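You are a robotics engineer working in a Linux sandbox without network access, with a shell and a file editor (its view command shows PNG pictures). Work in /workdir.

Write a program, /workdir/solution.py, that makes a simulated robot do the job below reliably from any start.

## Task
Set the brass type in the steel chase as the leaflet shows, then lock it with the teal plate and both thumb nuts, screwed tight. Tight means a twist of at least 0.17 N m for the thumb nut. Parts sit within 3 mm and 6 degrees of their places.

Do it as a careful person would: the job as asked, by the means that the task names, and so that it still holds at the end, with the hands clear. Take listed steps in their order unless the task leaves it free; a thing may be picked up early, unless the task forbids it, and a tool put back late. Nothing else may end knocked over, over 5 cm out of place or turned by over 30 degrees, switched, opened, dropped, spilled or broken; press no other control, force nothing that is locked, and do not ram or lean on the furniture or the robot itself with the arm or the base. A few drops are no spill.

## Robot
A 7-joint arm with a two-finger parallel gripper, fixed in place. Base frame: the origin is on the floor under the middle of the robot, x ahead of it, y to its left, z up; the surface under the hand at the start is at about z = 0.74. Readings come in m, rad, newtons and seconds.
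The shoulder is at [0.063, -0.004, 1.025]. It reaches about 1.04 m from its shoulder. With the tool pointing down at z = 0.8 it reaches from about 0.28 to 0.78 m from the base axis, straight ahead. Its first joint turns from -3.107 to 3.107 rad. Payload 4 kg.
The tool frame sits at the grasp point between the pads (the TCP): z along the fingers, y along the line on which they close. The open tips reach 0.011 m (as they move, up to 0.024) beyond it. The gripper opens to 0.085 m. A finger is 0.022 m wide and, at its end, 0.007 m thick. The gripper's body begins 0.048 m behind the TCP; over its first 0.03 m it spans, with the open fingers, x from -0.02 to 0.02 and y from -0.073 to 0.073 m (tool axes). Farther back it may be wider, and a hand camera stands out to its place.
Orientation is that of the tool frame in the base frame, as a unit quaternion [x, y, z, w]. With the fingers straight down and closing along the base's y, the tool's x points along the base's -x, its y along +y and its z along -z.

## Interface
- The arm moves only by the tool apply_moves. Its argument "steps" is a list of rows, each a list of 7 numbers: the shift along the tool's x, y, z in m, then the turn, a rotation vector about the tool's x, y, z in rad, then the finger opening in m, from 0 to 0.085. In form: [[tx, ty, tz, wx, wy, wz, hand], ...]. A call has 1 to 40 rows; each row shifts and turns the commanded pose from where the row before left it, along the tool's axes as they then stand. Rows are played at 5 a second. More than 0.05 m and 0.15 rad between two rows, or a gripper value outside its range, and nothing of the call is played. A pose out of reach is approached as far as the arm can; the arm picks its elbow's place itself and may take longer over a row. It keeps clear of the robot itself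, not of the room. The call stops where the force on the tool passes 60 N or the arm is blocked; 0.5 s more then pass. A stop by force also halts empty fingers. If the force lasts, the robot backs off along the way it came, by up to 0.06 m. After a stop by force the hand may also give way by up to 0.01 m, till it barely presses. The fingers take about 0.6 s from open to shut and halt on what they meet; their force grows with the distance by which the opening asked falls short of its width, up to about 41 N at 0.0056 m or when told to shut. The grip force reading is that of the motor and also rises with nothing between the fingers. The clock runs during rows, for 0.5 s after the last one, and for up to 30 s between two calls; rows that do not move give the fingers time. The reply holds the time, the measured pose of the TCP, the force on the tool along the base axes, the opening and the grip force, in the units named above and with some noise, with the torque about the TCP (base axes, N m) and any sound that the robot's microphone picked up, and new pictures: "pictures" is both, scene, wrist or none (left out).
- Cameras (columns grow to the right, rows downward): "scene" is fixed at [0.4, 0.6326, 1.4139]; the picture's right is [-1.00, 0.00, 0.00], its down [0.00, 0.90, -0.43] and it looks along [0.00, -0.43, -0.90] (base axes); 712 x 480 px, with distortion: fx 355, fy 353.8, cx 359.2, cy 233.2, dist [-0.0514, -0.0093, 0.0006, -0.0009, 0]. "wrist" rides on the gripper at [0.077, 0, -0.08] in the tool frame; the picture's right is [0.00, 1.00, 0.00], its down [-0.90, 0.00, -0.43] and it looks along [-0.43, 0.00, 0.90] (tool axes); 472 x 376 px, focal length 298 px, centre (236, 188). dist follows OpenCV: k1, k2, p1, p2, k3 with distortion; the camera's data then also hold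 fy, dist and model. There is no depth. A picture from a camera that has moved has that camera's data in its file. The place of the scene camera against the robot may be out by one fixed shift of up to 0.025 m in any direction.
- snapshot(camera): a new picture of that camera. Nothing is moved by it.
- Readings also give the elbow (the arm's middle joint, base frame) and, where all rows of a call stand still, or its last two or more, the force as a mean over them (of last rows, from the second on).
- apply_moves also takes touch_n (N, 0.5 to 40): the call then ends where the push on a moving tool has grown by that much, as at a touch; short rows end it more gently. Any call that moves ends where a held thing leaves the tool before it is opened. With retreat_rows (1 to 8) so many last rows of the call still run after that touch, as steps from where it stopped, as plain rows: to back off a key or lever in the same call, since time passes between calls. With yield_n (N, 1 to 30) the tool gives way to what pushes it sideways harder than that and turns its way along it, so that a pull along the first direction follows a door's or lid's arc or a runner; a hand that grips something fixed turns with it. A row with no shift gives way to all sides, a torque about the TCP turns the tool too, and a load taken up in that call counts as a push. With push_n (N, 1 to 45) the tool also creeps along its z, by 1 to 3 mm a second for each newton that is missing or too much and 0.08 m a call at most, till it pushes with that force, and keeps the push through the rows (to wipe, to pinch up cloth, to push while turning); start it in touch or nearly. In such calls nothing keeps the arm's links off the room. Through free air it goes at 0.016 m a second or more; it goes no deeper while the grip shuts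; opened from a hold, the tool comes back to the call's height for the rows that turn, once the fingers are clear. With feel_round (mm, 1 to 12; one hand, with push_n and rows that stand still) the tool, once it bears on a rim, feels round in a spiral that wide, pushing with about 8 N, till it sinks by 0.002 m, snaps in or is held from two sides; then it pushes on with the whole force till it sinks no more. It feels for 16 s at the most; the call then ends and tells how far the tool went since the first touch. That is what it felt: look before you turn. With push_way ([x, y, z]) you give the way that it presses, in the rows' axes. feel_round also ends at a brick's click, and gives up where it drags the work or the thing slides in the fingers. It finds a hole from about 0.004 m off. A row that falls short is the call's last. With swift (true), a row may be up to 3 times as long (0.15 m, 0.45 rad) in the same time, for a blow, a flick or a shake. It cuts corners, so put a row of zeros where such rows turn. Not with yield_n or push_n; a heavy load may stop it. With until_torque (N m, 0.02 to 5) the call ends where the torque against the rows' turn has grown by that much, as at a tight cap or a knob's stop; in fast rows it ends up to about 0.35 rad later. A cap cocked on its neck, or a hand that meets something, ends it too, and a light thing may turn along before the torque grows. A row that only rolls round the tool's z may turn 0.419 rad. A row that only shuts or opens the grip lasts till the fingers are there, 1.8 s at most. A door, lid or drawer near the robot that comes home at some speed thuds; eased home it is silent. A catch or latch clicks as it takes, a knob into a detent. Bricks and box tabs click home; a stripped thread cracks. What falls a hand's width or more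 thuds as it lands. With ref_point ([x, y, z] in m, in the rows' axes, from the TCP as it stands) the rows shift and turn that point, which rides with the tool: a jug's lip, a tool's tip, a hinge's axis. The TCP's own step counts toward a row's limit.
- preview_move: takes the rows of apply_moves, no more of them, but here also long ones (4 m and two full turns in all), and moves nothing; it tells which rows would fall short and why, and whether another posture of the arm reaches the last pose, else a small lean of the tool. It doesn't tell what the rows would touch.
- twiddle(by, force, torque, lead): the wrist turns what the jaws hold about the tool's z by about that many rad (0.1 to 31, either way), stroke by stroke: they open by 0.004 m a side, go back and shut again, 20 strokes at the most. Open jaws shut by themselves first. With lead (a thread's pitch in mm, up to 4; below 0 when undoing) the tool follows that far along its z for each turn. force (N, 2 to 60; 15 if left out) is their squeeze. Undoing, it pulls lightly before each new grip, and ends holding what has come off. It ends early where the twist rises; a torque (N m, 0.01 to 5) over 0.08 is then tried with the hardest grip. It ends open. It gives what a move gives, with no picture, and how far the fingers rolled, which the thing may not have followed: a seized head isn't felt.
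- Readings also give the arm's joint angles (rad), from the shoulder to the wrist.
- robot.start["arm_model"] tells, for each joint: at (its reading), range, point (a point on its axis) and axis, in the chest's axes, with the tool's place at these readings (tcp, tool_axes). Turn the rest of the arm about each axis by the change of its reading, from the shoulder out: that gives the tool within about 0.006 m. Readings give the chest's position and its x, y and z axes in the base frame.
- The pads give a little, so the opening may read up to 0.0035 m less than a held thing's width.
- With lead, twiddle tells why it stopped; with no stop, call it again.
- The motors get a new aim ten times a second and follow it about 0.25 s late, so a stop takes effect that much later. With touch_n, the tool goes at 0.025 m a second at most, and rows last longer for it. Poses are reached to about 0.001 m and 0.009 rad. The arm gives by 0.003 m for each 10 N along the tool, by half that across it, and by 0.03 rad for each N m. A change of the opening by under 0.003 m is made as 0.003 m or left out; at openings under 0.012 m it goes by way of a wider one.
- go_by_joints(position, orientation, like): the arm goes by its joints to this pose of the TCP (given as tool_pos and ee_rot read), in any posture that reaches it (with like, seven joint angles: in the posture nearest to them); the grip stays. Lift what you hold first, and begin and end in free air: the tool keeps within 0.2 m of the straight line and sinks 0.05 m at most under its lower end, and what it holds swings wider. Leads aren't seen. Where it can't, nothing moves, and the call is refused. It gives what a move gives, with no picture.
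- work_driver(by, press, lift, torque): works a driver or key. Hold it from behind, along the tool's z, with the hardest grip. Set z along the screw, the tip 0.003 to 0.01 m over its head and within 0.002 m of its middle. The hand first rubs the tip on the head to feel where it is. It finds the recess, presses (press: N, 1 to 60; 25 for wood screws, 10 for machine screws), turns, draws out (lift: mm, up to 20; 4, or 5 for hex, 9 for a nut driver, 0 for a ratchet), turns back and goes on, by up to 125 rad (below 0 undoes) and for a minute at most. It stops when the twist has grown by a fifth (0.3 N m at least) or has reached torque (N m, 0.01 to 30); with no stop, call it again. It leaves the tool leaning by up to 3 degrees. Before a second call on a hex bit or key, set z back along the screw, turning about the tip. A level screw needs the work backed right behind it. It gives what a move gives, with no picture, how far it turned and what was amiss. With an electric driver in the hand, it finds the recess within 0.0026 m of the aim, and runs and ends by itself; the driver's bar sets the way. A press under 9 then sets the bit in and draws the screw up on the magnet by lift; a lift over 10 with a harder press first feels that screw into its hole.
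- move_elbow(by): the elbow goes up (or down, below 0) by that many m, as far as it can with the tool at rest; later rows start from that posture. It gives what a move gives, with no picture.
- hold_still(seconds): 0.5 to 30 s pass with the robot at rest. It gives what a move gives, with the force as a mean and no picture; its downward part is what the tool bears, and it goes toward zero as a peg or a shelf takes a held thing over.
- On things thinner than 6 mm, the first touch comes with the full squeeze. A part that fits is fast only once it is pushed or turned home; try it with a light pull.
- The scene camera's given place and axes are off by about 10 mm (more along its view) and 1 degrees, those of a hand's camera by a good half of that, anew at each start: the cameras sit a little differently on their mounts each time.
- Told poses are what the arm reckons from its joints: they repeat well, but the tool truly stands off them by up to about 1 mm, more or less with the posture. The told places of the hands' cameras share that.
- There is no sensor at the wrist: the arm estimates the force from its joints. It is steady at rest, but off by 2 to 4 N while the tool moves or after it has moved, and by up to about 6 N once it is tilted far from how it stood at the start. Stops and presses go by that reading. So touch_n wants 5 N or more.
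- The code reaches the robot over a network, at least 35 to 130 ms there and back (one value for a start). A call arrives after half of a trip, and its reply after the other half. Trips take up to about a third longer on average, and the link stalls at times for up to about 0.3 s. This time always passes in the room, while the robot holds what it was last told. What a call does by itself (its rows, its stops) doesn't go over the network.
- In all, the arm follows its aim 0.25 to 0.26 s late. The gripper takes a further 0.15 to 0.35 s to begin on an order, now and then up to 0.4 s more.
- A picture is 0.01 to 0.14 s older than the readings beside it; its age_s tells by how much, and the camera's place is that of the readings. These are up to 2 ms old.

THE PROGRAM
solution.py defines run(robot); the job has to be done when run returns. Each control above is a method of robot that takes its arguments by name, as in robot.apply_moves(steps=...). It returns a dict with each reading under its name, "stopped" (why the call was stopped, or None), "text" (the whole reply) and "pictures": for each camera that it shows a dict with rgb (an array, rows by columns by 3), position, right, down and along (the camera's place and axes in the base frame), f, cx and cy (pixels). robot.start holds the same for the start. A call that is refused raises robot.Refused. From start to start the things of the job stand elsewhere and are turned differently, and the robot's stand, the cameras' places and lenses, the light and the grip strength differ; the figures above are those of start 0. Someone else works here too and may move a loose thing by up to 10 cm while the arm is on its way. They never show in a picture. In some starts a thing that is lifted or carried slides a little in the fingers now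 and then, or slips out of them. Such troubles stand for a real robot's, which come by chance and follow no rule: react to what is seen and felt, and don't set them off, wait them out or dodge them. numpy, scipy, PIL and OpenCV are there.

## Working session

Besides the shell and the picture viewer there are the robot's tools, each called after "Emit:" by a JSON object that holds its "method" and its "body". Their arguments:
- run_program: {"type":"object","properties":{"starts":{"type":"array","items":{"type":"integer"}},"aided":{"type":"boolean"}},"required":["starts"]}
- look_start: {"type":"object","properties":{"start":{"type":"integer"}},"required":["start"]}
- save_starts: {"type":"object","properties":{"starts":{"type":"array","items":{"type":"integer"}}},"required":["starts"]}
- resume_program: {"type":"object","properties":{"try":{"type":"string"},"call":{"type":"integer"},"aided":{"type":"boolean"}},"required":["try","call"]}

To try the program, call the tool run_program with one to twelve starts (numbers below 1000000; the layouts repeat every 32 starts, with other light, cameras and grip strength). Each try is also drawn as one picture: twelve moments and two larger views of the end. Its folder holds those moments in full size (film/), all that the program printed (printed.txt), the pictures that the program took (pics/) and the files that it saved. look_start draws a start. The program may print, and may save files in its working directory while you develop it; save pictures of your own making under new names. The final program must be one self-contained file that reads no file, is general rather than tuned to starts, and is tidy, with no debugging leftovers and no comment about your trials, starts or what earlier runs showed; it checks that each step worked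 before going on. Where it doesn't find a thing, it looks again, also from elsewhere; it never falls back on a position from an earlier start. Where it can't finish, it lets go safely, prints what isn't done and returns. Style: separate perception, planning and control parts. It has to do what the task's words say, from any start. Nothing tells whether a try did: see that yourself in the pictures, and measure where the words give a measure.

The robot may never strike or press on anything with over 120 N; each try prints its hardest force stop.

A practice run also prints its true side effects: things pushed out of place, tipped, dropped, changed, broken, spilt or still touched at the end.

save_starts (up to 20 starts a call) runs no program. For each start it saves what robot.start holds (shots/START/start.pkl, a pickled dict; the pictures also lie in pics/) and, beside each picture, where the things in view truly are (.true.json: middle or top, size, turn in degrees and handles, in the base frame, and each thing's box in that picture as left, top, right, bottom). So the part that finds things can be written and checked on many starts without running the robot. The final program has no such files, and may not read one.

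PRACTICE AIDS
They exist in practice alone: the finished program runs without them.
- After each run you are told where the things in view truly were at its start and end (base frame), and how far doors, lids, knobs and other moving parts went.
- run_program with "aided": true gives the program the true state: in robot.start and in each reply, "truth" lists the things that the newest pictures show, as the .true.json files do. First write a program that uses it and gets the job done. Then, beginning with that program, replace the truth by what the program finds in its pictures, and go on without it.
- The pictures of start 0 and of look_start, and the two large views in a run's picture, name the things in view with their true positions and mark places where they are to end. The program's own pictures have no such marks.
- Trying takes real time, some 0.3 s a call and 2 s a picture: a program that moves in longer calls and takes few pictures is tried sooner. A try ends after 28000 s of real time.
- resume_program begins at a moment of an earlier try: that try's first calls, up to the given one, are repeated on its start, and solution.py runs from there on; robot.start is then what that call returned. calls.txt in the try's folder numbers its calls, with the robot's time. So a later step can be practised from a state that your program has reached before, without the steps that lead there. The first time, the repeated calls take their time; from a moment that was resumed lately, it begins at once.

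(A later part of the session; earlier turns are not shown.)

View /tmp/o.png

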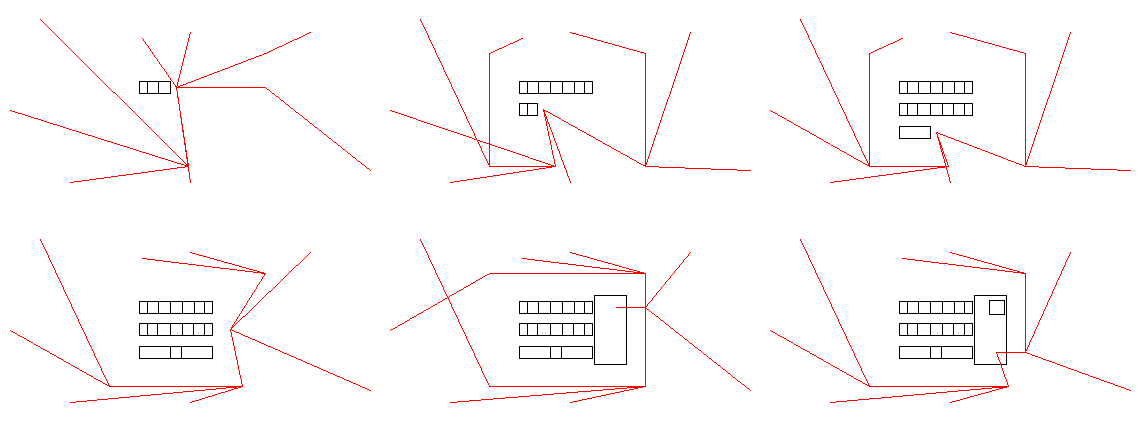

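```bash
cd /workdir/dev; python3 reg.py s | grep -v "TILT 180"
```

```text
015_start0 survey 20 leaflet 0.223 {'plate': 1, 'T?': 1, 'spacer': 4, 'border': 2, 'star': 1, 'O?': 1, 'nut': 2}
015_start1 survey 20 leaflet 0.223 {'plate': 1, 'spacer': 4, 'O?': 2, 'border': 2, 'star': 1, 'nut': 2}
015_start9 survey heart t90 [0.713 0.2   0.748] OFF [-0.9  0.6 -4.1] t179
015_start9 survey 20 leaflet 0.223 {'plate': 1, 'O?': 2, 'spacer': 4, 'T?': 1, 'nut': 2, 'border': 2, 'star': 1}
017_start10 survey 20 leaflet 0.223 {'plate': 1, 'spacer': 4, 'border': 2, 'O?': 1, 'nut': 2, 'star': 1}
017_start12 survey N t90 [0.717 0.287 0.75 ] OFF [-3.1  0.3 -1.1] t90
017_start12 survey 20 leaflet 0.223 {'plate': 1, 'spacer': 4, 'K?': 1, 'nut': 2, 'border': 2, 'star': 1}
017_start13 survey K t90 [0.719 0.311 0.749] OFF [-1.4  0.6 -2.5] t179
017_start13 survey 20 leaflet 0.223 {'plate': 1, 'border?': 1, 'spacer': 4, 'O?': 2, 'border': 1, 'nut': 2, 'star': 1}
017_start2 survey 20 leaflet 0.223 {'plate': 1, 'spacer': 4, 'T?': 1, 'border': 2, 'O?': 1, 'nut': 2, 'star': 1}
017_start21 survey 20 leaflet 0.223 {'plate': 1, 'spacer': 4, 'nut': 2, 'border': 2, 'star': 1}
017_start3 survey 20 leaflet 0.223 {'plate': 1, 'spacer': 4, 'O?': 1, 'star': 1, 'nut': 2, 'border': 2}
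017_start30 survey 20 leaflet 0.223 {'plate': 1, 'spacer': 4, 'border': 2, 'nut': 2, 'star': 1}
017_start4 survey 20 leaflet 0.223 {'plate': 1, 'spacer': 4, 'nut': 2, 'border': 2, 'star': 1}
017_start5 survey 20 leaflet 0.223 {'plate': 1, 'K?': 1, 'spacer': 4, 'nut': 2, 'border': 2}
017_start6 survey 20 leaflet 0.223 {'plate': 1, 'O?': 1, 'spacer': 4, 'nut': 2, 'star': 1, 'border': 2}
017_start7 survey 20 leaflet 0.223 {'plate': 1, 'O?': 1, 'star': 1, 'spacer': 4, 'border': 2, 'nut': 2}
017_start8 survey 20 leaflet 0.223 {'plate': 1, 'spacer': 4, 'border?': 1, 'nut': 2, 'border': 1, 'star': 1}
events 0 cpu 359.07141673
```

Emit:
{"method": "run_program", "body": {"starts": [14,16,19,20,22,23,24,25,26,28,29,31], "aided": true}}

```text
start 14: the program ran to its end; ended at 1889 s after 780 calls; force stops 0; side effects: none; picture: runs/018_start14/film.png
truly, at the start (base frame, m): spacer block middle [0.613, -0.059, 0.75], turned -170.0 degrees; letter k die middle [0.66, 0.295, 0.758], turned 0.0 degrees; letter n die middle [0.602, 0.351, 0.758], turned -94.0 degrees; letter a die middle [0.631, 0.451, 0.755], turned -144.0 degrees; letter h die middle [0.566, 0.334, 0.758], turned 19.0 degrees; letter t die middle [0.557, 0.291, 0.758], turned 150.0 degrees; spacer block middle [0.557, -0.192, 0.756], turned -159.0 degrees; spacer block middle [0.671, -0.066, 0.75], turned 84.0 degrees; heart die middle [0.723, 0.344, 0.752], turned -180.0 degrees; letter u die middle [0.498, 0.301, 0.754], turned 65.0 degrees; letter o die middle [0.677, 0.407, 0.758], turned 118.0 degrees; letter y die middle [0.721, 0.296, 0.749], turned -7.0 degrees; leaf die middle [0.602, 0.407, 0.758], turned 90.0 degrees; spacer block middle [0.561, -0.055, 0.75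], turned 177.0 degrees; border die middle [0.628, -0.115, 0.758], turned -92.0 degrees; star die middle [0.551, 0.226, 0.758], turned -179.0 degrees
truly, at the end (base frame, m): spacer block middle [0.649, 0.146, 0.762], turned -90.0 degrees; letter k die middle [0.65, 0.13, 0.764], turned -90.0 degrees; letter n die middle [0.65, 0.11, 0.764], turned 90.0 degrees; letter a die middle [0.65, 0.091, 0.764], turned -90.0 degrees; letter h die middle [0.649, 0.071, 0.764], turned 90.0 degrees; letter t die middle [0.649, 0.052, 0.764], turned -90.0 degrees; spacer block middle [0.612, 0.037, 0.762], turned -90.0 degrees; spacer block middle [0.612, 0.146, 0.762], turned -90.0 degrees; heart die middle [0.612, 0.131, 0.764], turned -90.0 degrees; letter u die middle [0.612, 0.112, 0.764], turned -90.0 degrees; letter o die middle [0.612, 0.091, 0.764], turned 90.0 degrees; letter y die middle [0.612, 0.071, 0.764], turned -90.0 degrees; leaf die middle [0.612, 0.053, 0.764], turned -90.0 degrees; spacer block middle [0.65, 0.037, 0.762], turned -90.0 degrees; border die middle [0.574, 0.127, 0.764], turned 90.0 degrees; star die middle [0.574, 0.091, 0.764], turned -90.0 degrees
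Trouble: the nut slipped out of the fingers
The type is set and locked.
calls 781 cpu 112

start 16: the program ran to its end; ended at 1764 s after 753 calls; force stops 0; side effects: none; picture: runs/018_start16/film.png
truly, at the start (base frame, m): spacer block middle [0.469, -0.145, 0.756], turned 94.0 degrees; letter k die middle [0.672, 0.374, 0.752], turned 164.0 degrees; letter n die middle [0.552, 0.401, 0.758], turned -94.0 degrees; letter a die middle [0.528, 0.46, 0.758], turned -9.0 degrees; letter h die middle [0.533, 0.347, 0.758], turned -124.0 degrees; letter t die middle [0.565, 0.24, 0.748], turned -82.0 degrees; spacer block middle [0.527, -0.092, 0.756], turned 32.0 degrees; spacer block middle [0.473, -0.065, 0.756], turned 135.0 degrees; heart die middle [0.61, 0.401, 0.758], turned -96.0 degrees; letter u die middle [0.453, 0.41, 0.755], turned 35.0 degrees; letter o die middle [0.54, 0.516, 0.75], turned 1.0 degrees; letter y die middle [0.576, 0.347, 0.758], turned -90.0 degrees; leaf die middle [0.598, 0.511, 0.752], turned -165.0 degrees; spacer block middle [0.599, -0.15, 0.756], turned -65.0 degrees; border die middle [0.549, -0.006, 0.752], turned 3.0 degrees; star die middle [0.506, 0.277, 0.758], turned 14.0 degrees
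truly, at the end (base frame, m): spacer block middle [0.562, 0.087, 0.762], turned -90.0 degrees; letter k die middle [0.6, 0.18, 0.764], turned -90.0 degrees; letter n die middle [0.6, 0.16, 0.764], turned 90.0 degrees; letter a die middle [0.6, 0.141, 0.764], turned -90.0 degrees; letter h die middle [0.6, 0.121, 0.764], turned -90.0 degrees; letter t die middle [0.6, 0.102, 0.764], turned -90.0 degrees; spacer block middle [0.6, 0.087, 0.762], turned 90.0 degrees; spacer block middle [0.6, 0.196, 0.762], turned -90.0 degrees; heart die middle [0.562, 0.181, 0.764], turned -90.0 degrees; letter u die middle [0.562, 0.162, 0.764], turned -90.0 degrees; letter o die middle [0.562, 0.141, 0.764], turned 90.0 degrees; letter y die middle [0.562, 0.121, 0.764], turned -90.0 degrees; leaf die middle [0.562, 0.103, 0.764], turned -90.0 degrees; spacer block middle [0.562, 0.196, 0.762], turned 90.0 degrees; border die middle [0.524, 0.177, 0.764], turned 90.0 degrees; star die middle [0.525, 0.141, 0.764], turned -90.0 degrees
The type is set and locked.
calls 754 cpu 103

start 19: the program ran to its end; ended at 1975 s after 853 calls; force stops 0; side effects: none; picture: runs/018_start19/film.png
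truly, at the start (base frame, m): spacer block middle [0.5, -0.095, 0.756], turned -25.0 degrees; letter k die middle [0.58, 0.38, 0.758], turned 44.0 degrees; letter n die middle [0.68, 0.382, 0.752], turned 172.0 degrees; letter a die middle [0.604, 0.503, 0.754], turned -43.0 degrees; letter h die middle [0.576, 0.258, 0.758], turned -83.0 degrees; letter t die middle [0.516, 0.267, 0.758], turned 1.0 degrees; spacer block middle [0.537, -0.005, 0.75], turned -116.0 degrees; spacer block middle [0.468, -0.133, 0.756], turned 146.0 degrees; heart die middle [0.639, 0.399, 0.758], turned 99.0 degrees; letter u die middle [0.665, 0.273, 0.751], turned -25.0 degrees; letter o die middle [0.61, 0.457, 0.758], turned -86.0 degrees; letter y die middle [0.541, 0.405, 0.758], turned -71.0 degrees; leaf die middle [0.553, 0.513, 0.752], turned -120.0 degrees; spacer block middle [0.476, 0.016, 0.75], turned -171.0 degrees; border die middle [0.602, -0.09, 0.758], turned -33.0 degrees; star die middle [0.505, 0.331, 0.758], turned 44.0 degrees
truly, at the end (base frame, m): spacer block middle [0.562, 0.196, 0.762], turned 90.0 degrees; letter k die middle [0.6, 0.18, 0.764], turned -90.0 degrees; letter n die middle [0.6, 0.16, 0.764], turned -90.0 degrees; letter a die middle [0.6, 0.141, 0.764], turned -90.0 degrees; letter h die middle [0.6, 0.121, 0.764], turned 90.0 degrees; letter t die middle [0.6, 0.102, 0.764], turned -90.0 degrees; spacer block middle [0.6, 0.196, 0.762], turned -90.0 degrees; spacer block middle [0.562, 0.087, 0.762], turned -90.0 degrees; heart die middle [0.562, 0.181, 0.764], turned -90.0 degrees; letter u die middle [0.562, 0.162, 0.764], turned -90.0 degrees; letter o die middle [0.562, 0.141, 0.764], turned -90.0 degrees; letter y die middle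 [0.562, 0.121, 0.764], turned -90.0 degrees; leaf die middle [0.562, 0.103, 0.764], turned -90.0 degrees; spacer block middle [0.6, 0.087, 0.762], turned -90.0 degrees; border die middle [0.524, 0.177, 0.764], turned 90.0 degrees; star die middle [0.525, 0.141, 0.764], turned -90.0 degrees
Trouble: the spacer is not where it was seen
Trouble: the arm was stopped while travelling
Trouble: the arm was stopped while travelling
Trouble: the arm was stopped while travelling
Trouble: the arm was stopped while travelling
Trouble: the arm was stopped while travelling
Trouble: the arm was stopped while travelling
Trouble: the arm was stopped while travelling
Trouble: the arm was stopped while travelling
Trouble: the arm was stopped while travelling
Trouble: the arm was stopped while travelling
Trouble: the arm was stopped while travelling
Trouble: the arm was stopped while travelling
The type is set and locked.
calls 853 cpu 118

start 20: the program ran to its end; ended at 1564 s after 658 calls; force stops 0; side effects: none; picture: runs/018_start20/film.png
truly, at the start (base frame, m): spacer block middle [0.501, -0.248, 0.756], turned -5.0 degrees; letter k die middle [0.675, 0.311, 0.752], turned -77.0 degrees; letter n die middle [0.608, 0.247, 0.758], turned 162.0 degrees; letter a die middle [0.527, 0.407, 0.752], turned 139.0 degrees; letter h die middle [0.466, 0.288, 0.758], turned -42.0 degrees; letter t die middle [0.553, 0.177, 0.758], turned -167.0 degrees; spacer block middle [0.508, -0.203, 0.756], turned -43.0 degrees; spacer block middle [0.476, -0.164, 0.756], turned -165.0 degrees; heart die middle [0.656, 0.271, 0.752], turned -28.0 degrees; letter u die middle [0.483, 0.339, 0.758], turned -176.0 degrees; letter o die middle [0.613, 0.414,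 0.752], turned 87.0 degrees; letter y die middle [0.552, 0.245, 0.758], turned -83.0 degrees; leaf die middle [0.558, 0.34, 0.758], turned 172.0 degrees; spacer block middle [0.52, -0.137, 0.756], turned 102.0 degrees; border die middle [0.576, -0.167, 0.758], turned -92.0 degrees; star die middle [0.483, 0.216, 0.758], turned 7.0 degrees
truly, at the end (base frame, m): spacer block middle [0.562, -0.014, 0.762], turned 89.0 degrees; letter k die middle [0.599, 0.08, 0.764], turned -90.0 degrees; letter n die middle [0.599, 0.06, 0.764], turned -90.0 degrees; letter a die middle [0.6, 0.041, 0.764], turned -90.0 degrees; letter h die middle [0.599, 0.021, 0.764], turned 90.0 degrees; letter t die middle [0.6, 0.002, 0.764], turned -90.0 degrees; spacer block middle [0.562, 0.096, 0.762], turned 90.0 degrees; spacer block middle [0.599, -0.013, 0.762], turned -90.0 degrees; heart die middle [0.562, 0.081, 0.764], turned -90.0 degrees; letter u die middle [0.562, 0.062, 0.764], turned -90.0 degrees; letter o die middle [0.562, 0.041, 0.764], turned -90.0 degrees; letter y die middle [0.562, 0.021, 0.764], turned -90.0 degrees; leaf die middle [0.562, 0.003, 0.764], turned -90.0 degrees; spacer block middle [0.6, 0.096, 0.762], turned -90.0 degrees; border die middle [0.524, 0.006, 0.764], turned 90.0 degrees; star die middle [0.524, 0.041, 0.764], turned -90.0 degrees
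The type is set and locked.
calls 659 cpu 93

start 22: the program ran to its end; ended at 1923 s after 853 calls; force stops 0; side effects: none; picture: runs/018_start22/film.png
truly, at the start (base frame, m): spacer block middle [0.507, -0.012, 0.75], turned 109.0 degrees; letter k die middle [0.632, 0.412, 0.758], turned -167.0 degrees; letter n die middle [0.592, 0.4, 0.758], turned 111.0 degrees; letter a die middle [0.499, 0.487, 0.758], turned -91.0 degrees; letter h die middle [0.468, 0.221, 0.752], turned 72.0 degrees; letter t die middle [0.513, 0.337, 0.758], turned -20.0 degrees; spacer block middle [0.522, -0.077, 0.756], turned -106.0 degrees; spacer block middle [0.47, -0.033, 0.756], turned -167.0 degrees; heart die middle [0.677, 0.405, 0.752], turned -47.0 degrees; letter u die middle [0.45, 0.359, 0.754], turned 9.0 degrees; letter o die middle [0.61, 0.457, 0.758], turned -86.0 degrees; letter y die middle [0.639, 0.362, 0.758], turned 134.0 degrees; leaf die middle [0.566, 0.501, 0.752], turned -169.0 degrees; spacer block middle [0.499, -0.145, 0.756], turned 44.0 degrees; border die middle [0.578, -0.065, 0.758], turned -92.0 degrees; star die middle [0.463, 0.282, 0.758], turned 138.0 degrees
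truly, at the end (base frame, m): spacer block middle [0.6, 0.087, 0.762], turned -90.0 degrees; letter k die middle [0.6, 0.18, 0.764], turned -90.0 degrees; letter n die middle [0.6, 0.161, 0.764], turned -90.0 degrees; letter a die middle [0.6, 0.141, 0.764], turned -90.0 degrees; letter h die middle [0.6, 0.121, 0.764], turned -90.0 degrees; letter t die middle [0.6, 0.102, 0.764], turned -90.0 degrees; spacer block middle [0.562, 0.196, 0.762], turned 90.0 degrees; spacer block middle [0.6, 0.196, 0.762], turned -90.0 degrees; heart die middle [0.562, 0.181, 0.764], turned -90.0 degrees; letter u die middle [0.563, 0.162, 0.764], turned -90.0 degrees; letter o die middle [0.563, 0.141, 0.764], turned -90.0 degrees; letter y die middle [0.563, 0.121, 0.764], turned -90.0 degrees; leaf die middle [0.563, 0.103, 0.764], turned -90.0 degrees; spacer block middle [0.562, 0.087, 0.762], turned -90.0 degrees; border die middle [0.525, 0.177, 0.764], turned 90.0 degrees; star die middle [0.525, 0.141, 0.764], turned -90.0 degrees
Trouble: the spacer slipped out of the fingers
Trouble: the H has slid in the fingers
Trouble: the H slipped out of the fingers
Trouble: the U slipped out of the fingers
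Trouble: the border is not where it was seen
The type is set and locked.
calls 854 cpu 119

start 23: the program ran to its end; ended at 1657 s after 683 calls; force stops 0; side effects: none; picture: runs/018_start23/film.png
truly, at the start (base frame, m): spacer block middle [0.51, -0.097, 0.756], turned 94.0 degrees; letter k die middle [0.608, 0.295, 0.752], turned 81.0 degrees; letter n die middle [0.502, 0.351, 0.758], turned -94.0 degrees; letter a die middle [0.562, 0.394, 0.758], turned 23.0 degrees; letter h die middle [0.461, 0.312, 0.758], turned 47.0 degrees; letter t die middle [0.515, 0.275, 0.758], turned -90.0 degrees; spacer block middle [0.42, -0.027, 0.75], turned 84.0 degrees; spacer block middle [0.476, -0.079, 0.756], turned 26.0 degrees; heart die middle [0.56, 0.351, 0.758], turned -96.0 degrees; letter u die middle [0.386, 0.21, 0.75], turned 93.0 degrees; letter o die middle [0.522, 0.467, 0.752], turned 37.0 degrees; letter y die middle [0.602, 0.334, 0.752], turned 1.0 degrees; leaf die middle [0.505, 0.426, 0.758], turned -73.0 degrees; spacer block middle [0.521, -0.056, 0.75], turned -155.0 degrees; border die middle [0.538, -0.194, 0.758], turned 29.0 degrees; star die middle [0.453, 0.221, 0.758], turned 105.0 degrees
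truly, at the end (base frame, m): spacer block middle [0.512, 0.037, 0.762], turned -90.0 degrees; letter k die middle [0.55, 0.129, 0.764], turned -90.0 degrees; letter n die middle [0.55, 0.11, 0.764], turned 90.0 degrees; letter a die middle [0.549, 0.09, 0.764], turned -90.0 degrees; letter h die middle [0.55, 0.07, 0.764], turned 90.0 degrees; letter t die middle [0.549, 0.052, 0.764], turned -90.0 degrees; spacer block middle [0.549, 0.037, 0.762], turned -90.0 degrees; spacer block middle [0.512, 0.146, 0.762], turned 90.0 degrees; heart die middle [0.512, 0.131, 0.764], turned -90.0 degrees; letter u die middle [0.512, 0.112, 0.764], turned -90.0 degrees; letter o die middle [0.512, 0.091, 0.764], turned 90.0 degrees; letter y die middle [0.512, 0.071, 0.764], turned -90.0 degrees; leaf die middle [0.512, 0.053, 0.764], turned -90.0 degrees; spacer block middle [0.55, 0.146, 0.762], turned -90.0 degrees; border die middle [0.474, 0.056, 0.764], turned -90.0 degrees; star die middle [0.474, 0.091, 0.764], turned -90.0 degrees
The type is set and locked.
calls 684 cpu 97

start 24: the program ran to its end; ended at 1746 s after 721 calls; force stops 0; side effects: none; picture: runs/018_start24/film.png
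truly, at the start (base frame, m): spacer block middle [0.524, -0.092, 0.756], turned -95.0 degrees; letter k die middle [0.665, 0.386, 0.752], turned -123.0 degrees; letter n die middle [0.571, 0.367, 0.758], turned 17.0 degrees; letter a die middle [0.593, 0.497, 0.755], turned -135.0 degrees; letter h die middle [0.494, 0.345, 0.758], turned 86.0 degrees; letter t die middle [0.468, 0.292, 0.758], turned 127.0 degrees; spacer block middle [0.599, -0.136, 0.756], turned -11.0 degrees; spacer block middle [0.488, -0.071, 0.756], turned -118.0 degrees; heart die middle [0.665, 0.342, 0.748], turned -173.0 degrees; letter u die middle [0.384, 0.416, 0.752], turned 37.0 degrees; letter o die middle [0.595, 0.438, 0.758], turned -72.0 degrees; letter y die middle [0.624, 0.388, 0.758], turned 179.0 degrees; leaf die middle [0.544, 0.479, 0.758], turned 12.0 degrees; spacer block middle [0.469, 0.014, 0.75], turned -24.0 degrees; border die middle [0.609, -0.061, 0.758], turned -17.0 degrees; star die middle [0.478, 0.241, 0.752], turned -4.0 degrees
truly, at the end (base frame, m): spacer block middle [0.562, 0.196, 0.762], turned 90.0 degrees; letter k die middle [0.6, 0.18, 0.764], turned -90.0 degrees; letter n die middle [0.6, 0.16, 0.764], turned 90.0 degrees; letter a die middle [0.6, 0.141, 0.764], turned -90.0 degrees; letter h die middle [0.599, 0.121, 0.764], turned -90.0 degrees; letter t die middle [0.6, 0.102, 0.764], turned -90.0 degrees; spacer block middle [0.562, 0.087, 0.762], turned 90.0 degrees; spacer block middle [0.6, 0.087, 0.762], turned 90.0 degrees; heart die middle [0.562, 0.181, 0.764], turned -90.0 degrees; letter u die middle [0.562, 0.162, 0.764], turned -90.0 degrees; letter o die middle [0.562, 0.141, 0.764], turned 90.0 degrees; letter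 y die middle [0.562, 0.121, 0.764], turned -90.0 degrees; leaf die middle [0.562, 0.103, 0.764], turned -90.0 degrees; spacer block middle [0.6, 0.196, 0.762], turned 90.0 degrees; border die middle [0.524, 0.177, 0.764], turned 90.0 degrees; star die middle [0.524, 0.142, 0.764], turned -90.0 degrees
The type is set and locked.
calls 722 cpu 102

start 25: the program ran to its end; ended at 7719 s after 1503 calls; force stops 0; side effects: none; picture: runs/018_start25/film.png
truly, at the start (base frame, m): spacer block middle [0.524, -0.242, 0.756], turned -95.0 degrees; letter k die middle [0.634, 0.211, 0.758], turned 85.0 degrees; letter n die middle [0.591, 0.213, 0.758], turned 88.0 degrees; letter a die middle [0.545, 0.358, 0.752], turned 152.0 degrees; letter h die middle [0.482, 0.18, 0.758], turned 49.0 degrees; letter t die middle [0.611, 0.091, 0.752], turned 119.0 degrees; spacer block middle [0.581, -0.164, 0.75], turned 92.0 degrees; spacer block middle [0.622, -0.295, 0.756], turned 110.0 degrees; heart die middle [0.682, 0.193, 0.752], turned 76.0 degrees; letter u die middle [0.446, 0.245, 0.754], turned -128.0 degrees; letter o die middle [0.611, 0.352, 0.754], turned 64.0 degrees; letter y die middle [0.571, 0.252, 0.758], turned -36.0 degrees; leaf die middle [0.515, 0.297, 0.758], turned -58.0 degrees; spacer block middle [0.472, -0.195, 0.756], turned -92.0 degrees; border die middle [0.578, -0.215, 0.758], turned -92.0 degrees; star die middle [0.473, 0.114, 0.758], turned -19.0 degrees
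truly, at the end (base frame, m): spacer block middle [0.562, 0.046, 0.762], turned 90.0 degrees; letter k die middle [0.6, 0.03, 0.764], turned -90.0 degrees; letter n die middle [0.6, 0.011, 0.764], turned -90.0 degrees; letter a die middle [0.6, -0.009, 0.764], turned -90.0 degrees; letter h die middle [0.6, -0.029, 0.764], turned 90.0 degrees; letter t die middle [0.6, -0.048, 0.764], turned -90.0 degrees; spacer block middle [0.6, 0.046, 0.762], turned -90.0 degrees; spacer block middle [0.562, -0.063, 0.762], turned -90.0 degrees; heart die middle [0.562, 0.031, 0.764], turned -90.0 degrees; letter u die middle [0.562, 0.012, 0.764], turned -90.0 degrees; letter o die middle [0.562, -0.009, 0.764], turned 90.0 degrees; letter y die middle [0.562, -0.029, 0.764], turned -90.0 degrees; leaf die middle [0.562, -0.047, 0.764], turned -90.0 degrees; spacer block middle [0.6, -0.063, 0.762], turned 90.0 degrees; border die middle [0.524, 0.027, 0.764], turned 90.0 degrees; star die middle [0.525, -0.009, 0.764], turned -90.0 degrees
Trouble: the T has slid in the fingers
Trouble: the spacer slipped out of the fingers
Trouble: the heart slipped out of the fingers
Trouble: the star slipped out of the fingers
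Trouble: the plate slipped out of the fingers
Trouble: the nut slipped out of the fingers
Trouble: the nut slipped out of the fingers
Trouble: the nut did not run down its stud
Trouble: the nut did not run down its stud
Trouble: the nut did not run down its stud
Trouble: the arm was stopped while lining up
Trouble: the nut did not run down its stud
Trouble: the nut did not run down its stud
Trouble: the nut did not run down its stud
Giving up: the nut would not go into its place
Not in place: nut
calls 1504 cpu 156

start 26: the program ran to its end; ended at 2045 s after 889 calls; force stops 0; side effects: none; picture: runs/018_start26/film.png
truly, at the start (base frame, m): spacer block middle [0.567, -0.061, 0.75], turned -160.0 degrees; letter k die middle [0.732, 0.326, 0.752], turned 33.0 degrees; letter n die middle [0.603, 0.307, 0.758], turned -124.0 degrees; letter a die middle [0.544, 0.407, 0.758], turned -93.0 degrees; letter h die middle [0.513, 0.304, 0.758], turned 71.0 degrees; letter t die middle [0.605, 0.186, 0.75], turned -13.0 degrees; spacer block middle [0.523, -0.023, 0.75], turned 10.0 degrees; spacer block middle [0.595, -0.182, 0.756], turned -21.0 degrees; heart die middle [0.66, 0.351, 0.758], turned -96.0 degrees; letter u die middle [0.495, 0.191, 0.75], turned 140.0 degrees; letter o die middle [0.595, 0.391, 0.758], turned 42.0 degrees; letter y die middle [0.712, 0.365, 0.752], turned 85.0 degrees; leaf die middle [0.672, 0.467, 0.752], turned -45.0 degrees; spacer block middle [0.522, -0.095, 0.756], turned -92.0 degrees; border die middle [0.66, -0.073, 0.757], turned 40.0 degrees; star die middle [0.563, 0.241, 0.758], turned 149.0 degrees
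truly, at the end (base frame, m): spacer block middle [0.649, 0.037, 0.762], turned -90.0 degrees; letter k die middle [0.65, 0.13, 0.764], turned -90.0 degrees; letter n die middle [0.65, 0.11, 0.764], turned -90.0 degrees; letter a die middle [0.65, 0.091, 0.764], turned -90.0 degrees; letter h die middle [0.65, 0.071, 0.764], turned 90.0 degrees; letter t die middle [0.649, 0.052, 0.764], turned -90.0 degrees; spacer block middle [0.65, 0.146, 0.762], turned 90.0 degrees; spacer block middle [0.612, 0.037, 0.762], turned 89.0 degrees; heart die middle [0.612, 0.131, 0.764], turned -90.0 degrees; letter u die middle [0.612, 0.112, 0.764], turned -90.0 degrees; letter o die middle [0.612, 0.091, 0.764], turned 90.0 degrees; letter y die middle [0.612, 0.071, 0.764], turned -90.0 degrees; leaf die middle [0.612, 0.053, 0.764], turned -90.0 degrees; spacer block middle [0.612, 0.146, 0.762], turned 90.0 degrees; border die middle [0.574, 0.056, 0.764], turned 90.0 degrees; star die middle [0.574, 0.091, 0.764], turned -90.0 degrees
Trouble: the T is not where it was seen
Trouble: the spacer is not where it was seen
The type is set and locked.
calls 890 cpu 127

start 28: the program ran to its end; ended at 859 s after 456 calls; force stops 0; side effects: none; picture: runs/018_start28/film.png
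truly, at the start (base frame, m): spacer block middle [0.519, -0.284, 0.756], turned 156.0 degrees; letter k die middle [0.691, 0.213, 0.758], turned -37.0 degrees; letter n die middle [0.602, 0.251, 0.758], turned -94.0 degrees; letter a die middle [0.613, 0.367, 0.752], turned -29.0 degrees; letter h die middle [0.667, 0.147, 0.758], turned -65.0 degrees; letter t die middle [0.601, 0.096, 0.752], turned -84.0 degrees; spacer block middle [0.616, -0.162, 0.75], turned -98.0 degrees; spacer block middle [0.591, -0.195, 0.756], turned -55.0 degrees; heart die middle [0.649, 0.222, 0.758], turned -178.0 degrees; letter u die middle [0.498, 0.225, 0.752], turned 92.0 degrees; letter o die middle [0.553, 0.336, 0.758], turned 116.0 degrees; letter y die middle [0.591, 0.191, 0.758], turned 25.0 degrees; leaf die middle [0.659, 0.334, 0.758], turned 144.0 degrees; spacer block middle [0.523, -0.227, 0.756], turned 19.0 degrees; border die middle [0.628, -0.215, 0.758], turned -92.0 degrees; star die middle [0.585, 0.145, 0.758], turned -20.0 degrees
truly, at the end (base frame, m): spacer block middle [0.519, -0.284, 0.756], turned 156.0 degrees; letter k die middle [0.65, 0.03, 0.764], turned -90.0 degrees; letter n die middle [0.65, 0.011, 0.764], turned 90.0 degrees; letter a die middle [0.65, -0.009, 0.764], turned -90.0 degrees; letter h die middle [0.65, -0.029, 0.764], turned 90.0 degrees; letter t die middle [0.65, -0.048, 0.764], turned -90.0 degrees; spacer block middle [0.65, 0.046, 0.762], turned 90.0 degrees; spacer block middle [0.65, -0.063, 0.762], turned 90.0 degrees; heart die middle [0.612, 0.031, 0.764], turned -90.0 degrees; letter u die middle [0.487, 0.135, 0.751], turned -153.0 degrees; letter o die middle [0.553, 0.336, 0.758], turned 117.0 degrees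; letter y die middle [0.591, 0.191, 0.758], turned 25.0 degrees; leaf die middle [0.659, 0.334, 0.758], turned 144.0 degrees; spacer block middle [0.612, 0.046, 0.762], turned -90.0 degrees; border die middle [0.628, -0.215, 0.758], turned -92.0 degrees; star die middle [0.585, 0.145, 0.758], turned -20.0 degrees
Trouble: the A is not where it was seen
Trouble: the T slipped out of the fingers
Trouble: the U slipped out of the fingers
Giving up: row 3 steps farther than a row can; nothing moved
Not in place: U, O, Y, leaf, spacer, border, star, border, plate, nut, nut
calls 456 cpu 93

start 29: the program ran to its end; ended at 1980 s after 823 calls; force stops 0; side effects: none; picture: runs/018_start29/film.png
truly, at the start (base frame, m): spacer block middle [0.474, -0.121, 0.756], turned 174.0 degrees; letter k die middle [0.6, 0.275, 0.758], turned -82.0 degrees; letter n die middle [0.557, 0.281, 0.758], turned -171.0 degrees; letter a die middle [0.494, 0.357, 0.758], turned -93.0 degrees; letter h die middle [0.509, 0.203, 0.758], turned -148.0 degrees; letter t die middle [0.618, 0.214, 0.758], turned -154.0 degrees; spacer block middle [0.466, -0.083, 0.75], turned -48.0 degrees; spacer block middle [0.476, -0.184, 0.756], turned -88.0 degrees; heart die middle [0.639, 0.273, 0.758], turned 139.0 degrees; letter u die middle [0.436, 0.356, 0.75], turned 117.0 degrees; letter o die middle [0.62, 0.369, 0.758], turned 68.0 degrees; letter y die middle [0.552, 0.245, 0.758], turned -83.0 degrees; leaf die middle [0.521, 0.415, 0.752], turned 116.0 degrees; spacer block middle [0.512, -0.235, 0.756], turned -102.0 degrees; border die middle [0.563, -0.238, 0.758], turned 160.0 degrees; star die middle [0.581, 0.192, 0.758], turned 82.0 degrees
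truly, at the end (base frame, m): spacer block middle [0.599, -0.013, 0.762], turned -90.0 degrees; letter k die middle [0.6, 0.079, 0.764], turned -90.0 degrees; letter n die middle [0.6, 0.06, 0.764], turned 90.0 degrees; letter a die middle [0.599, 0.04, 0.764], turned -90.0 degrees; letter h die middle [0.599, 0.02, 0.764], turned -90.0 degrees; letter t die middle [0.599, 0.002, 0.764], turned -90.0 degrees; spacer block middle [0.6, 0.096, 0.762], turned 90.0 degrees; spacer block middle [0.562, 0.096, 0.762], turned 90.0 degrees; heart die middle [0.562, 0.081, 0.764], turned -90.0 degrees; letter u die middle [0.562, 0.062, 0.764], turned -90.0 degrees; letter o die middle [0.562, 0.041, 0.764], turned 90.0 degrees; letter y die middle [0.562, 0.021, 0.764], turned -90.0 degrees; leaf die middle [0.562, 0.003, 0.764], turned -90.0 degrees; spacer block middle [0.561, -0.013, 0.762], turned 90.0 degrees; border die middle [0.524, 0.077, 0.764], turned -90.0 degrees; star die middle [0.524, 0.041, 0.764], turned -90.0 degrees
Trouble: the U is not where it was seen
The type is set and locked.
calls 824 cpu 114

start 31: the program ran to its end; ended at 1751 s after 751 calls; force stops 0; side effects: none; picture: runs/018_start31/film.png
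truly, at the start (base frame, m): spacer block middle [0.52, -0.07, 0.756], turned -126.0 degrees; letter k die middle [0.58, 0.339, 0.758], turned -48.0 degrees; letter n die middle [0.557, 0.378, 0.758], turned 120.0 degrees; letter a die middle [0.584, 0.516, 0.752], turned -135.0 degrees; letter h die middle [0.468, 0.285, 0.758], turned -9.0 degrees; letter t die middle [0.503, 0.339, 0.758], turned -57.0 degrees; spacer block middle [0.526, -0.144, 0.756], turned 44.0 degrees; spacer block middle [0.566, -0.148, 0.756], turned -41.0 degrees; heart die middle [0.677, 0.385, 0.752], turned 108.0 degrees; letter u die middle [0.483, 0.448, 0.758], turned 78.0 degrees; letter o die middle [0.61, 0.457, 0.758], turned -86.0 degrees; letter y die middle [0.613, 0.417, 0.758], turned -11.0 degrees; leaf die middle [0.542, 0.513, 0.75], turned 178.0 degrees; spacer block middle [0.595, -0.008, 0.75], turned 70.0 degrees; border die middle [0.578, -0.065, 0.758], turned -92.0 degrees; star die middle [0.464, 0.343, 0.758], turned 108.0 degrees
truly, at the end (base frame, m): spacer block middle [0.6, 0.087, 0.762], turned 90.0 degrees; letter k die middle [0.6, 0.18, 0.764], turned -90.0 degrees; letter n die middle [0.6, 0.16, 0.764], turned -90.0 degrees; letter a die middle [0.6, 0.141, 0.764], turned -90.0 degrees; letter h die middle [0.6, 0.121, 0.764], turned 90.0 degrees; letter t die middle [0.6, 0.102, 0.764], turned -90.0 degrees; spacer block middle [0.562, 0.196, 0.762], turned 90.0 degrees; spacer block middle [0.562, 0.087, 0.762], turned 90.0 degrees; heart die middle [0.562, 0.181, 0.764], turned -90.0 degrees; letter u die middle [0.562, 0.162, 0.764], turned -90.0 degrees; letter o die middle [0.562, 0.141, 0.764], turned -90.0 degrees; letter y die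 middle [0.562, 0.121, 0.764], turned -90.0 degrees; leaf die middle [0.562, 0.103, 0.764], turned -90.0 degrees; spacer block middle [0.6, 0.196, 0.762], turned -90.0 degrees; border die middle [0.524, 0.106, 0.764], turned 90.0 degrees; star die middle [0.524, 0.141, 0.764], turned -90.0 degrees
Trouble: the spacer is not where it was seen
The type is set and locked.
calls 752 cpu 109
```

```bash
cd /workdir; ls; ls src dev | head -150; wc -l src/*.py; ls runs | tail -30
```

```text
dev
pics
runs
shots
solution.py
src
start0
dev:
__pycache__
base.py
build.py
cal007.pkl
cal008.pkl
cal009.pkl
cal009_old.pkl
cal1.py
cal2.py
cal3.py
cal4.py
cal5.py
close0.pkl
close1.pkl
close2.pkl
col.py
col2.pkl
col2.py
dv.sh
e1.py
ed.py
fing0.py
g0.pkl
g1.pkl
grain.pkl
hook.py
hook_old.py
lib.py
m1.py
m2.py
m3.py
m4.py
m5.py
mock.py
mock2.py
mock3.py
mont.py
n0.pkl
n1.pkl
nuts.pkl
o1.txt
o2.txt
parts0.pkl
parts1.pkl
parts11.pkl
parts15.pkl
parts17.pkl
parts18.pkl
parts27.pkl
parts45.pkl
parts62.pkl
parts9.pkl
poses007.pkl
reg.py
shapefit.py
side.pkl
slips.py
t1.py
t10.py
t11.py
t12.py
t13.py
t14.py
t15.py
t16.py
t17.py
t18.py
t19.py
t2.py
t20.py
t21.py
t22.py
t23.py
t24.py
t25.py
t26.py
t27.py
t28.py
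t29.py
t3.py
t30.py
t31.py
t4.py
t40.py
t41.py
t42.py
t43.py
t44.py
t45.py
t46.py
t47.py
t48.py
t49.py
t5.py
t50.py
t51.py
t52.py
t53.py
t54.py
t55.py
t56.py
t6.py
t7.py
t8.py
t9.py
tri.py
vis.py
world0.pkl
world1.pkl
world11.pkl
world15.pkl
world17.pkl
world18.pkl
world27.pkl
world45.pkl
world62.pkl
world9.pkl
x_ins.py
x_job.py
x_nut.py
x_plate.py
x_survey.py
x_touch.py
x_tw.py

src:
a_geometry.py
b_shapes.py
c_camera.py
d_bench.py
e_parts.py
f_paths.py
g_grasps.py
h_arm.py
i_hand.py
j_job.py
   260 src/a_geometry.py
   168 src/b_shapes.py
   261 src/c_camera.py
   202 src/d_bench.py
   594 src/e_parts.py
   170 src/f_paths.py
   347 src/g_grasps.py
    76 src/h_arm.py
   306 src/i_hand.py
   271 src/j_job.py
  2655 total
013_start0
014_start0
015_start0
015_start1
015_start9
016_start0
017_start10
017_start12
017_start13
017_start2
017_start21
017_start3
017_start30
017_start4
017_start5
017_start6
017_start7
017_start8
018_start14
018_start16
018_start19
018_start20
018_start22
018_start23
018_start24
018_start25
018_start26
018_start28
018_start29
018_start31
```

```bash
cd /workdir; cat src/h_arm.py src/f_paths.py
```

```text
# =============================================================================
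# Control: the arm
# =============================================================================

class Arm:
    """Straight moves, guarded pushes, the grip and the wrist camera."""

    def __init__(self, robot):
        self.robot = robot
        self.camera = Camera(robot.start["pictures"]["wrist"])
        self.aim = WIDE_OPEN
        self.note(robot.start)

    def note(self, reply):
        self.reply = reply
        self.T = pose(Rotation.from_quat(reply["ee_rot"]).as_matrix(), reply["tool_pos"])
        self.opening = reply["opening"]
        self.force = np.array(reply["contact_force"])
        self.joints = np.array(reply["joint angles"])

    def play(self, steps, rest=0, **options):
        """Play steps in the tool's frame. Returns whether all of them ran."""
        rows = [[*map(float, step), self.aim] for step in steps] + [[0.0] * 6 + [self.aim]] * rest
        for k in range(0, len(rows), 40):
            self.note(self.robot.apply_moves(steps=rows[k:k + 40], **options))
            if self.reply["stopped"] or any("out of reach" in key for key in self.reply):
                return False
        return True

    def follow(self, poses, **options):
        links = [inverse(a) @ b for a, b in zip([self.T] + poses, poses)]
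        return self.play([(*T[:3, 3], *turn_vector(T[:3, :3])) for T in links], **options)

    def move(self, *goals, step=0.045, **options):
        """Go through the goals on straight lines."""
        poses = [self.T]
        for goal in goals:
            poses += straight_path(poses[-1], goal, step)
        return self.follow(poses[1:], **options)

    def push(self, vector, step=MM, **options):
        """Shift the commanded pose by a vector in base axes, slowly."""
        n = max(1, int(np.ceil(np.linalg.norm(vector) / step)))
        return self.play([(*(self.T[:3, :3].T @ vector / n), 0, 0, 0)] * n, **options)

    def grip(self, opening, rest=3):
        self.aim = float(np.clip(opening, 0, WIDE_OPEN))
        self.play([], rest=rest)

    def twiddle(self, angle, pitch, torque):
        """Turn a nut between the fingers, on or off. Returns whether the twist reached the torque."""
        self.note(self.robot.twiddle(by=angle, lead=float(np.copysign(pitch, angle)), torque=torque))
        self.aim = self.opening
        return "torque asked for" in (self.reply["stopped"] or "")

    def raise_elbow(self):
        self.note(self.robot.move_elbow(by=0.1))

    def is_twisted(self):
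        """Whether the wrist has strayed far from the posture that the planner reckons with."""
        meant = joint_angles(self.T)
        return meant is not None and abs(meant - self.joints)[4:].max() > 1.4

    def go_by_joints(self, T):
        try:
            self.note(self.robot.go_by_joints(position=T[:3, 3].tolist(), like=joint_angles(T).tolist(),
                                              orientation=Rotation.from_matrix(T[:3, :3]).as_quat().tolist()))
        except self.robot.Refused:
            return False
        return True

    def look(self):
        self.play([], rest=1, pictures="wrist")
        return View(self.reply, self.camera)


# =============================================================================
# Planning: paths and viewpoints
# =============================================================================

# The hand and what it holds travel this high over the table, above all that lies on it.
HOVER = 0.048


class Obstacles:
    """Boxes to keep clear of."""

    def __init__(self, boxes):
        self.T, self.half = pack(boxes)

    def distances(self, points):
        """From each point to each box."""
        local = np.einsum("bji,abj->abi", self.T[:, :3, :3], points[:, None] - self.T[:, :3, 3])
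        return np.linalg.norm(np.maximum(abs(local) - self.half, 0), axis=2)

    def clearances(self, T, shapes, most=0.01):
        """How far each box is from the shapes that ride on pose T, up to most."""
        poses, halves = T @ shapes[0], shapes[1]
        a, b = np.nonzero(self.distances(poses[:, :3, 3]) < np.linalg.norm(halves, axis=1)[:, None] + most)
        out = np.full(len(self.T), most)
        np.minimum.at(out, b, gaps(poses[a], halves[a], self.T[b], self.half[b]))
        return out

    def clearance(self, T, shapes):
        return self.clearances(T, shapes).min()


def air_limits(world):
    """What bounds the room in which the hand travels."""
    bench = world.bench
    return Obstacles([bench.top(HOVER - 6 * MM), *bench.walls(), *(part.box for part in world.loose)])


@functools.lru_cache(maxsize=64)
def hand_shapes(opening, held=None):
    """The boxes of the hand and of what it holds, in the tool's frame."""
    return pack(hand_boxes(opening) + ([held.box] if held else []))


def lowest(T, shapes):
    poses = T @ shapes[0]
    return (poses[:, 2, 3] - (abs(poses[:, 2, :3]) * shapes[1]).sum(1)).min()


def lifted(T, shapes, world):
    """The pose straight above T at which the hand may travel."""
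    T = shift(z=max(0.0, world.bench.table + HOVER - lowest(T, shapes))) @ T
    limits = air_limits(world)
    for rise in np.arange(0, 0.05, 0.005):
        if limits.clearance(shift(z=rise) @ T, shapes) > 5 * MM:
            return shift(z=rise) @ T
    return T


def lean_and_yaw(R):
    """Split a tool orientation into a lean about a level axis and a yaw."""
    axis = np.cross(-UP, R[:, 2])
    size = np.linalg.norm(axis)
    lean = axis / size * np.arctan2(size, -R[2, 2]) if size > 1e-9 else np.zeros(3)
    return lean, heading(turn(-lean) @ R @ DOWN)


def straight_path(start, goal, step=0.045):
    """Poses on a straight line; the hand yaws the way round that the last joint allows."""
    (lean0, yaw0), (lean1, yaw1) = lean_and_yaw(start[:3, :3]), lean_and_yaw(goal[:3, :3])
    way = goal[:3, 3] - start[:3, 3]
    short = wrap(yaw1 - yaw0)
    for yaw in (short, short - np.copysign(2 * np.pi, short), short):
        angle = np.hypot(yaw, np.linalg.norm(lean1 - lean0))
        n = max(1, int(np.ceil(max(np.linalg.norm(way) / step, angle / 0.14))))
        poses = [pose(turn(lean0 + (lean1 - lean0) * t) @ rot_z(yaw0 + yaw * t) @ DOWN, start[:3, 3] + way * t)
                 for t in np.linspace(0, 1, n + 1)]
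        rolls = [q[6] for q in map(joint_angles, poses) if q is not None]
        if np.all(abs(np.diff(rolls)) < np.pi):
            break
    return poses[1:]


def viewpoint(target, distance, yaw, slant=0.0, toward=None):
    """The tool pose whose camera looks at target, slanted from the vertical toward a bearing."""
    upright = rot_z(yaw) @ rot_y(np.arcsin(-CAMERA_MOUNT[0, 2])) @ DOWN
    toward = yaw if toward is None else toward
    R = turn(slant * np.array([np.sin(toward), -np.cos(toward), 0])) @ upright
    eye = np.asarray(target) - distance * R @ CAMERA_MOUNT[:3, 2]
    return pose(R, eye - R @ CAMERA_MOUNT[:3, 3])


def bearing(point):
    return np.arctan2(point[1] - SHOULDER[1], point[0] - SHOULDER[0])


def plan_view(target, distance, slant, toward, joints, is_free):
    """A handy, free tool pose for a look at target, as near to the wished direction as can be."""
    for farther, outward in itertools.product((0, 0.04, 0.08, 0.14), (0, 0.15, 0.3, 0.45, 0.6)):
        lean = slant * level(toward) + outward * level(bearing(target))
        options = []
        for yaw in bearing(target) + np.radians(np.arange(30, 331, 30)):
            T = viewpoint(target, distance + farther, yaw, np.linalg.norm(lean), np.arctan2(lean[1], lean[0]))
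            if reachable(T):
                q = joint_angles(T)
                options.append((np.linalg.norm(q - joints) + 2 * (q[3] - 1.5) ** 2 + 3 * (1 + T[2, 2]), T))
        for _, T in sorted(options, key=lambda option: option[0]):
            if is_free(T):
                return T
    return None


def hub_pose(point, reach, z):
    """The hand pointing down with all joints at ease, on the way from the robot to a point."""
    way = bearing(point)
    return pose(rot_z(way + np.pi) @ DOWN, SHOULDER * (1, 1, 0) + reach * level(way) + z * UP)


def plan_detours(start, goal, world):
    """The best few sets of waypoints that take a part round the work in the chase rather than over it."""
    work = Obstacles([(part.T, part.kind.half + UP) for part in world.fitted()])
    x, y, _ = carry(inverse(world.chase), goal[:3, 3])
    back, end, side = -0.05, CHASE_END + 0.03, CHASE_HALF + 0.035
    posts = [(back, -side), (back, side), (end, -side), (end, side), (x + 0.02, -side), (end, y)]
    posts = carry(world.chase, np.c_[posts, np.zeros(len(posts))])

    def legs(way):
        corners = np.array([start[:3, 3], *way, goal[:3, 3]])
        return corners, np.linalg.norm(np.diff(corners[:, :2], axis=0), axis=1)

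    def cost(way):
        corners, lengths = legs(way)
        points = np.linspace(corners[:-1], corners[1:], 20).reshape(-1, 3)
        nearness = np.maximum(0.035 - work.distances(points).min(1), 0).reshape(20, -1).mean(0)
        return lengths @ (1 + 400 * nearness) + 0.02 * len(way)

    def waypoints(way):
        lengths = legs(way)[1]
        poses = [line[int(share * (len(line) - 1))] for share in np.cumsum(lengths) / (lengths.sum() + 1e-9)]
        return [pose(T[:3, :3], (*post[:2], max(start[2, 3], goal[2, 3]))) for T, post in zip(poses, way)]

    line = straight_path(start, goal, 0.01)
    ways = sorted((way for count in range(4) for way in itertools.permutations(posts, count)), key=cost)
    return [waypoints(way) for way in ways[:12]]


def plan_route(start, goal, shapes, world, carrying):
    """Waypoints of a free way between two poses in the air, or None."""
    limits = air_limits(world)
    allowed = min(0.0, limits.clearance(start, shapes) - MM)
    room = min(0.03, joint_room(start) - 0.01)
    hub = hub_pose(np.mean([start[:3, 3], goal[:3, 3]], 0), 0.46, world.bench.table + 0.17)

    def works(route):
        poses = [start]
        for waypoint in route:
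            poses += straight_path(poses[-1], waypoint, 0.03)
        if any(joint_room(T) < room or joint_angles(T) is None for T in poses[1:]):
            return False
        steps = np.diff([joint_angles(T) for T in poses[1:]], axis=0)
        return np.all(abs(steps) < 0.7) and all(limits.clearance(T, shapes) > allowed for T in poses[1:])

    ways = plan_detours(start, goal, world) if carrying and world.filled else []
    for way, (rise, inward) in itertools.product(ways + [[], [hub]], ((0, 0), (0.03, 0), (0.06, 0.03), (0.12, 0.08))):
        raised = [pose(p=rise * UP - inward * level(bearing(T[:3, 3]))) @ T for T in (start, *way, goal)]
        route = (raised if rise else way) + [goal]
        if works(route):
            return route
    return None
```

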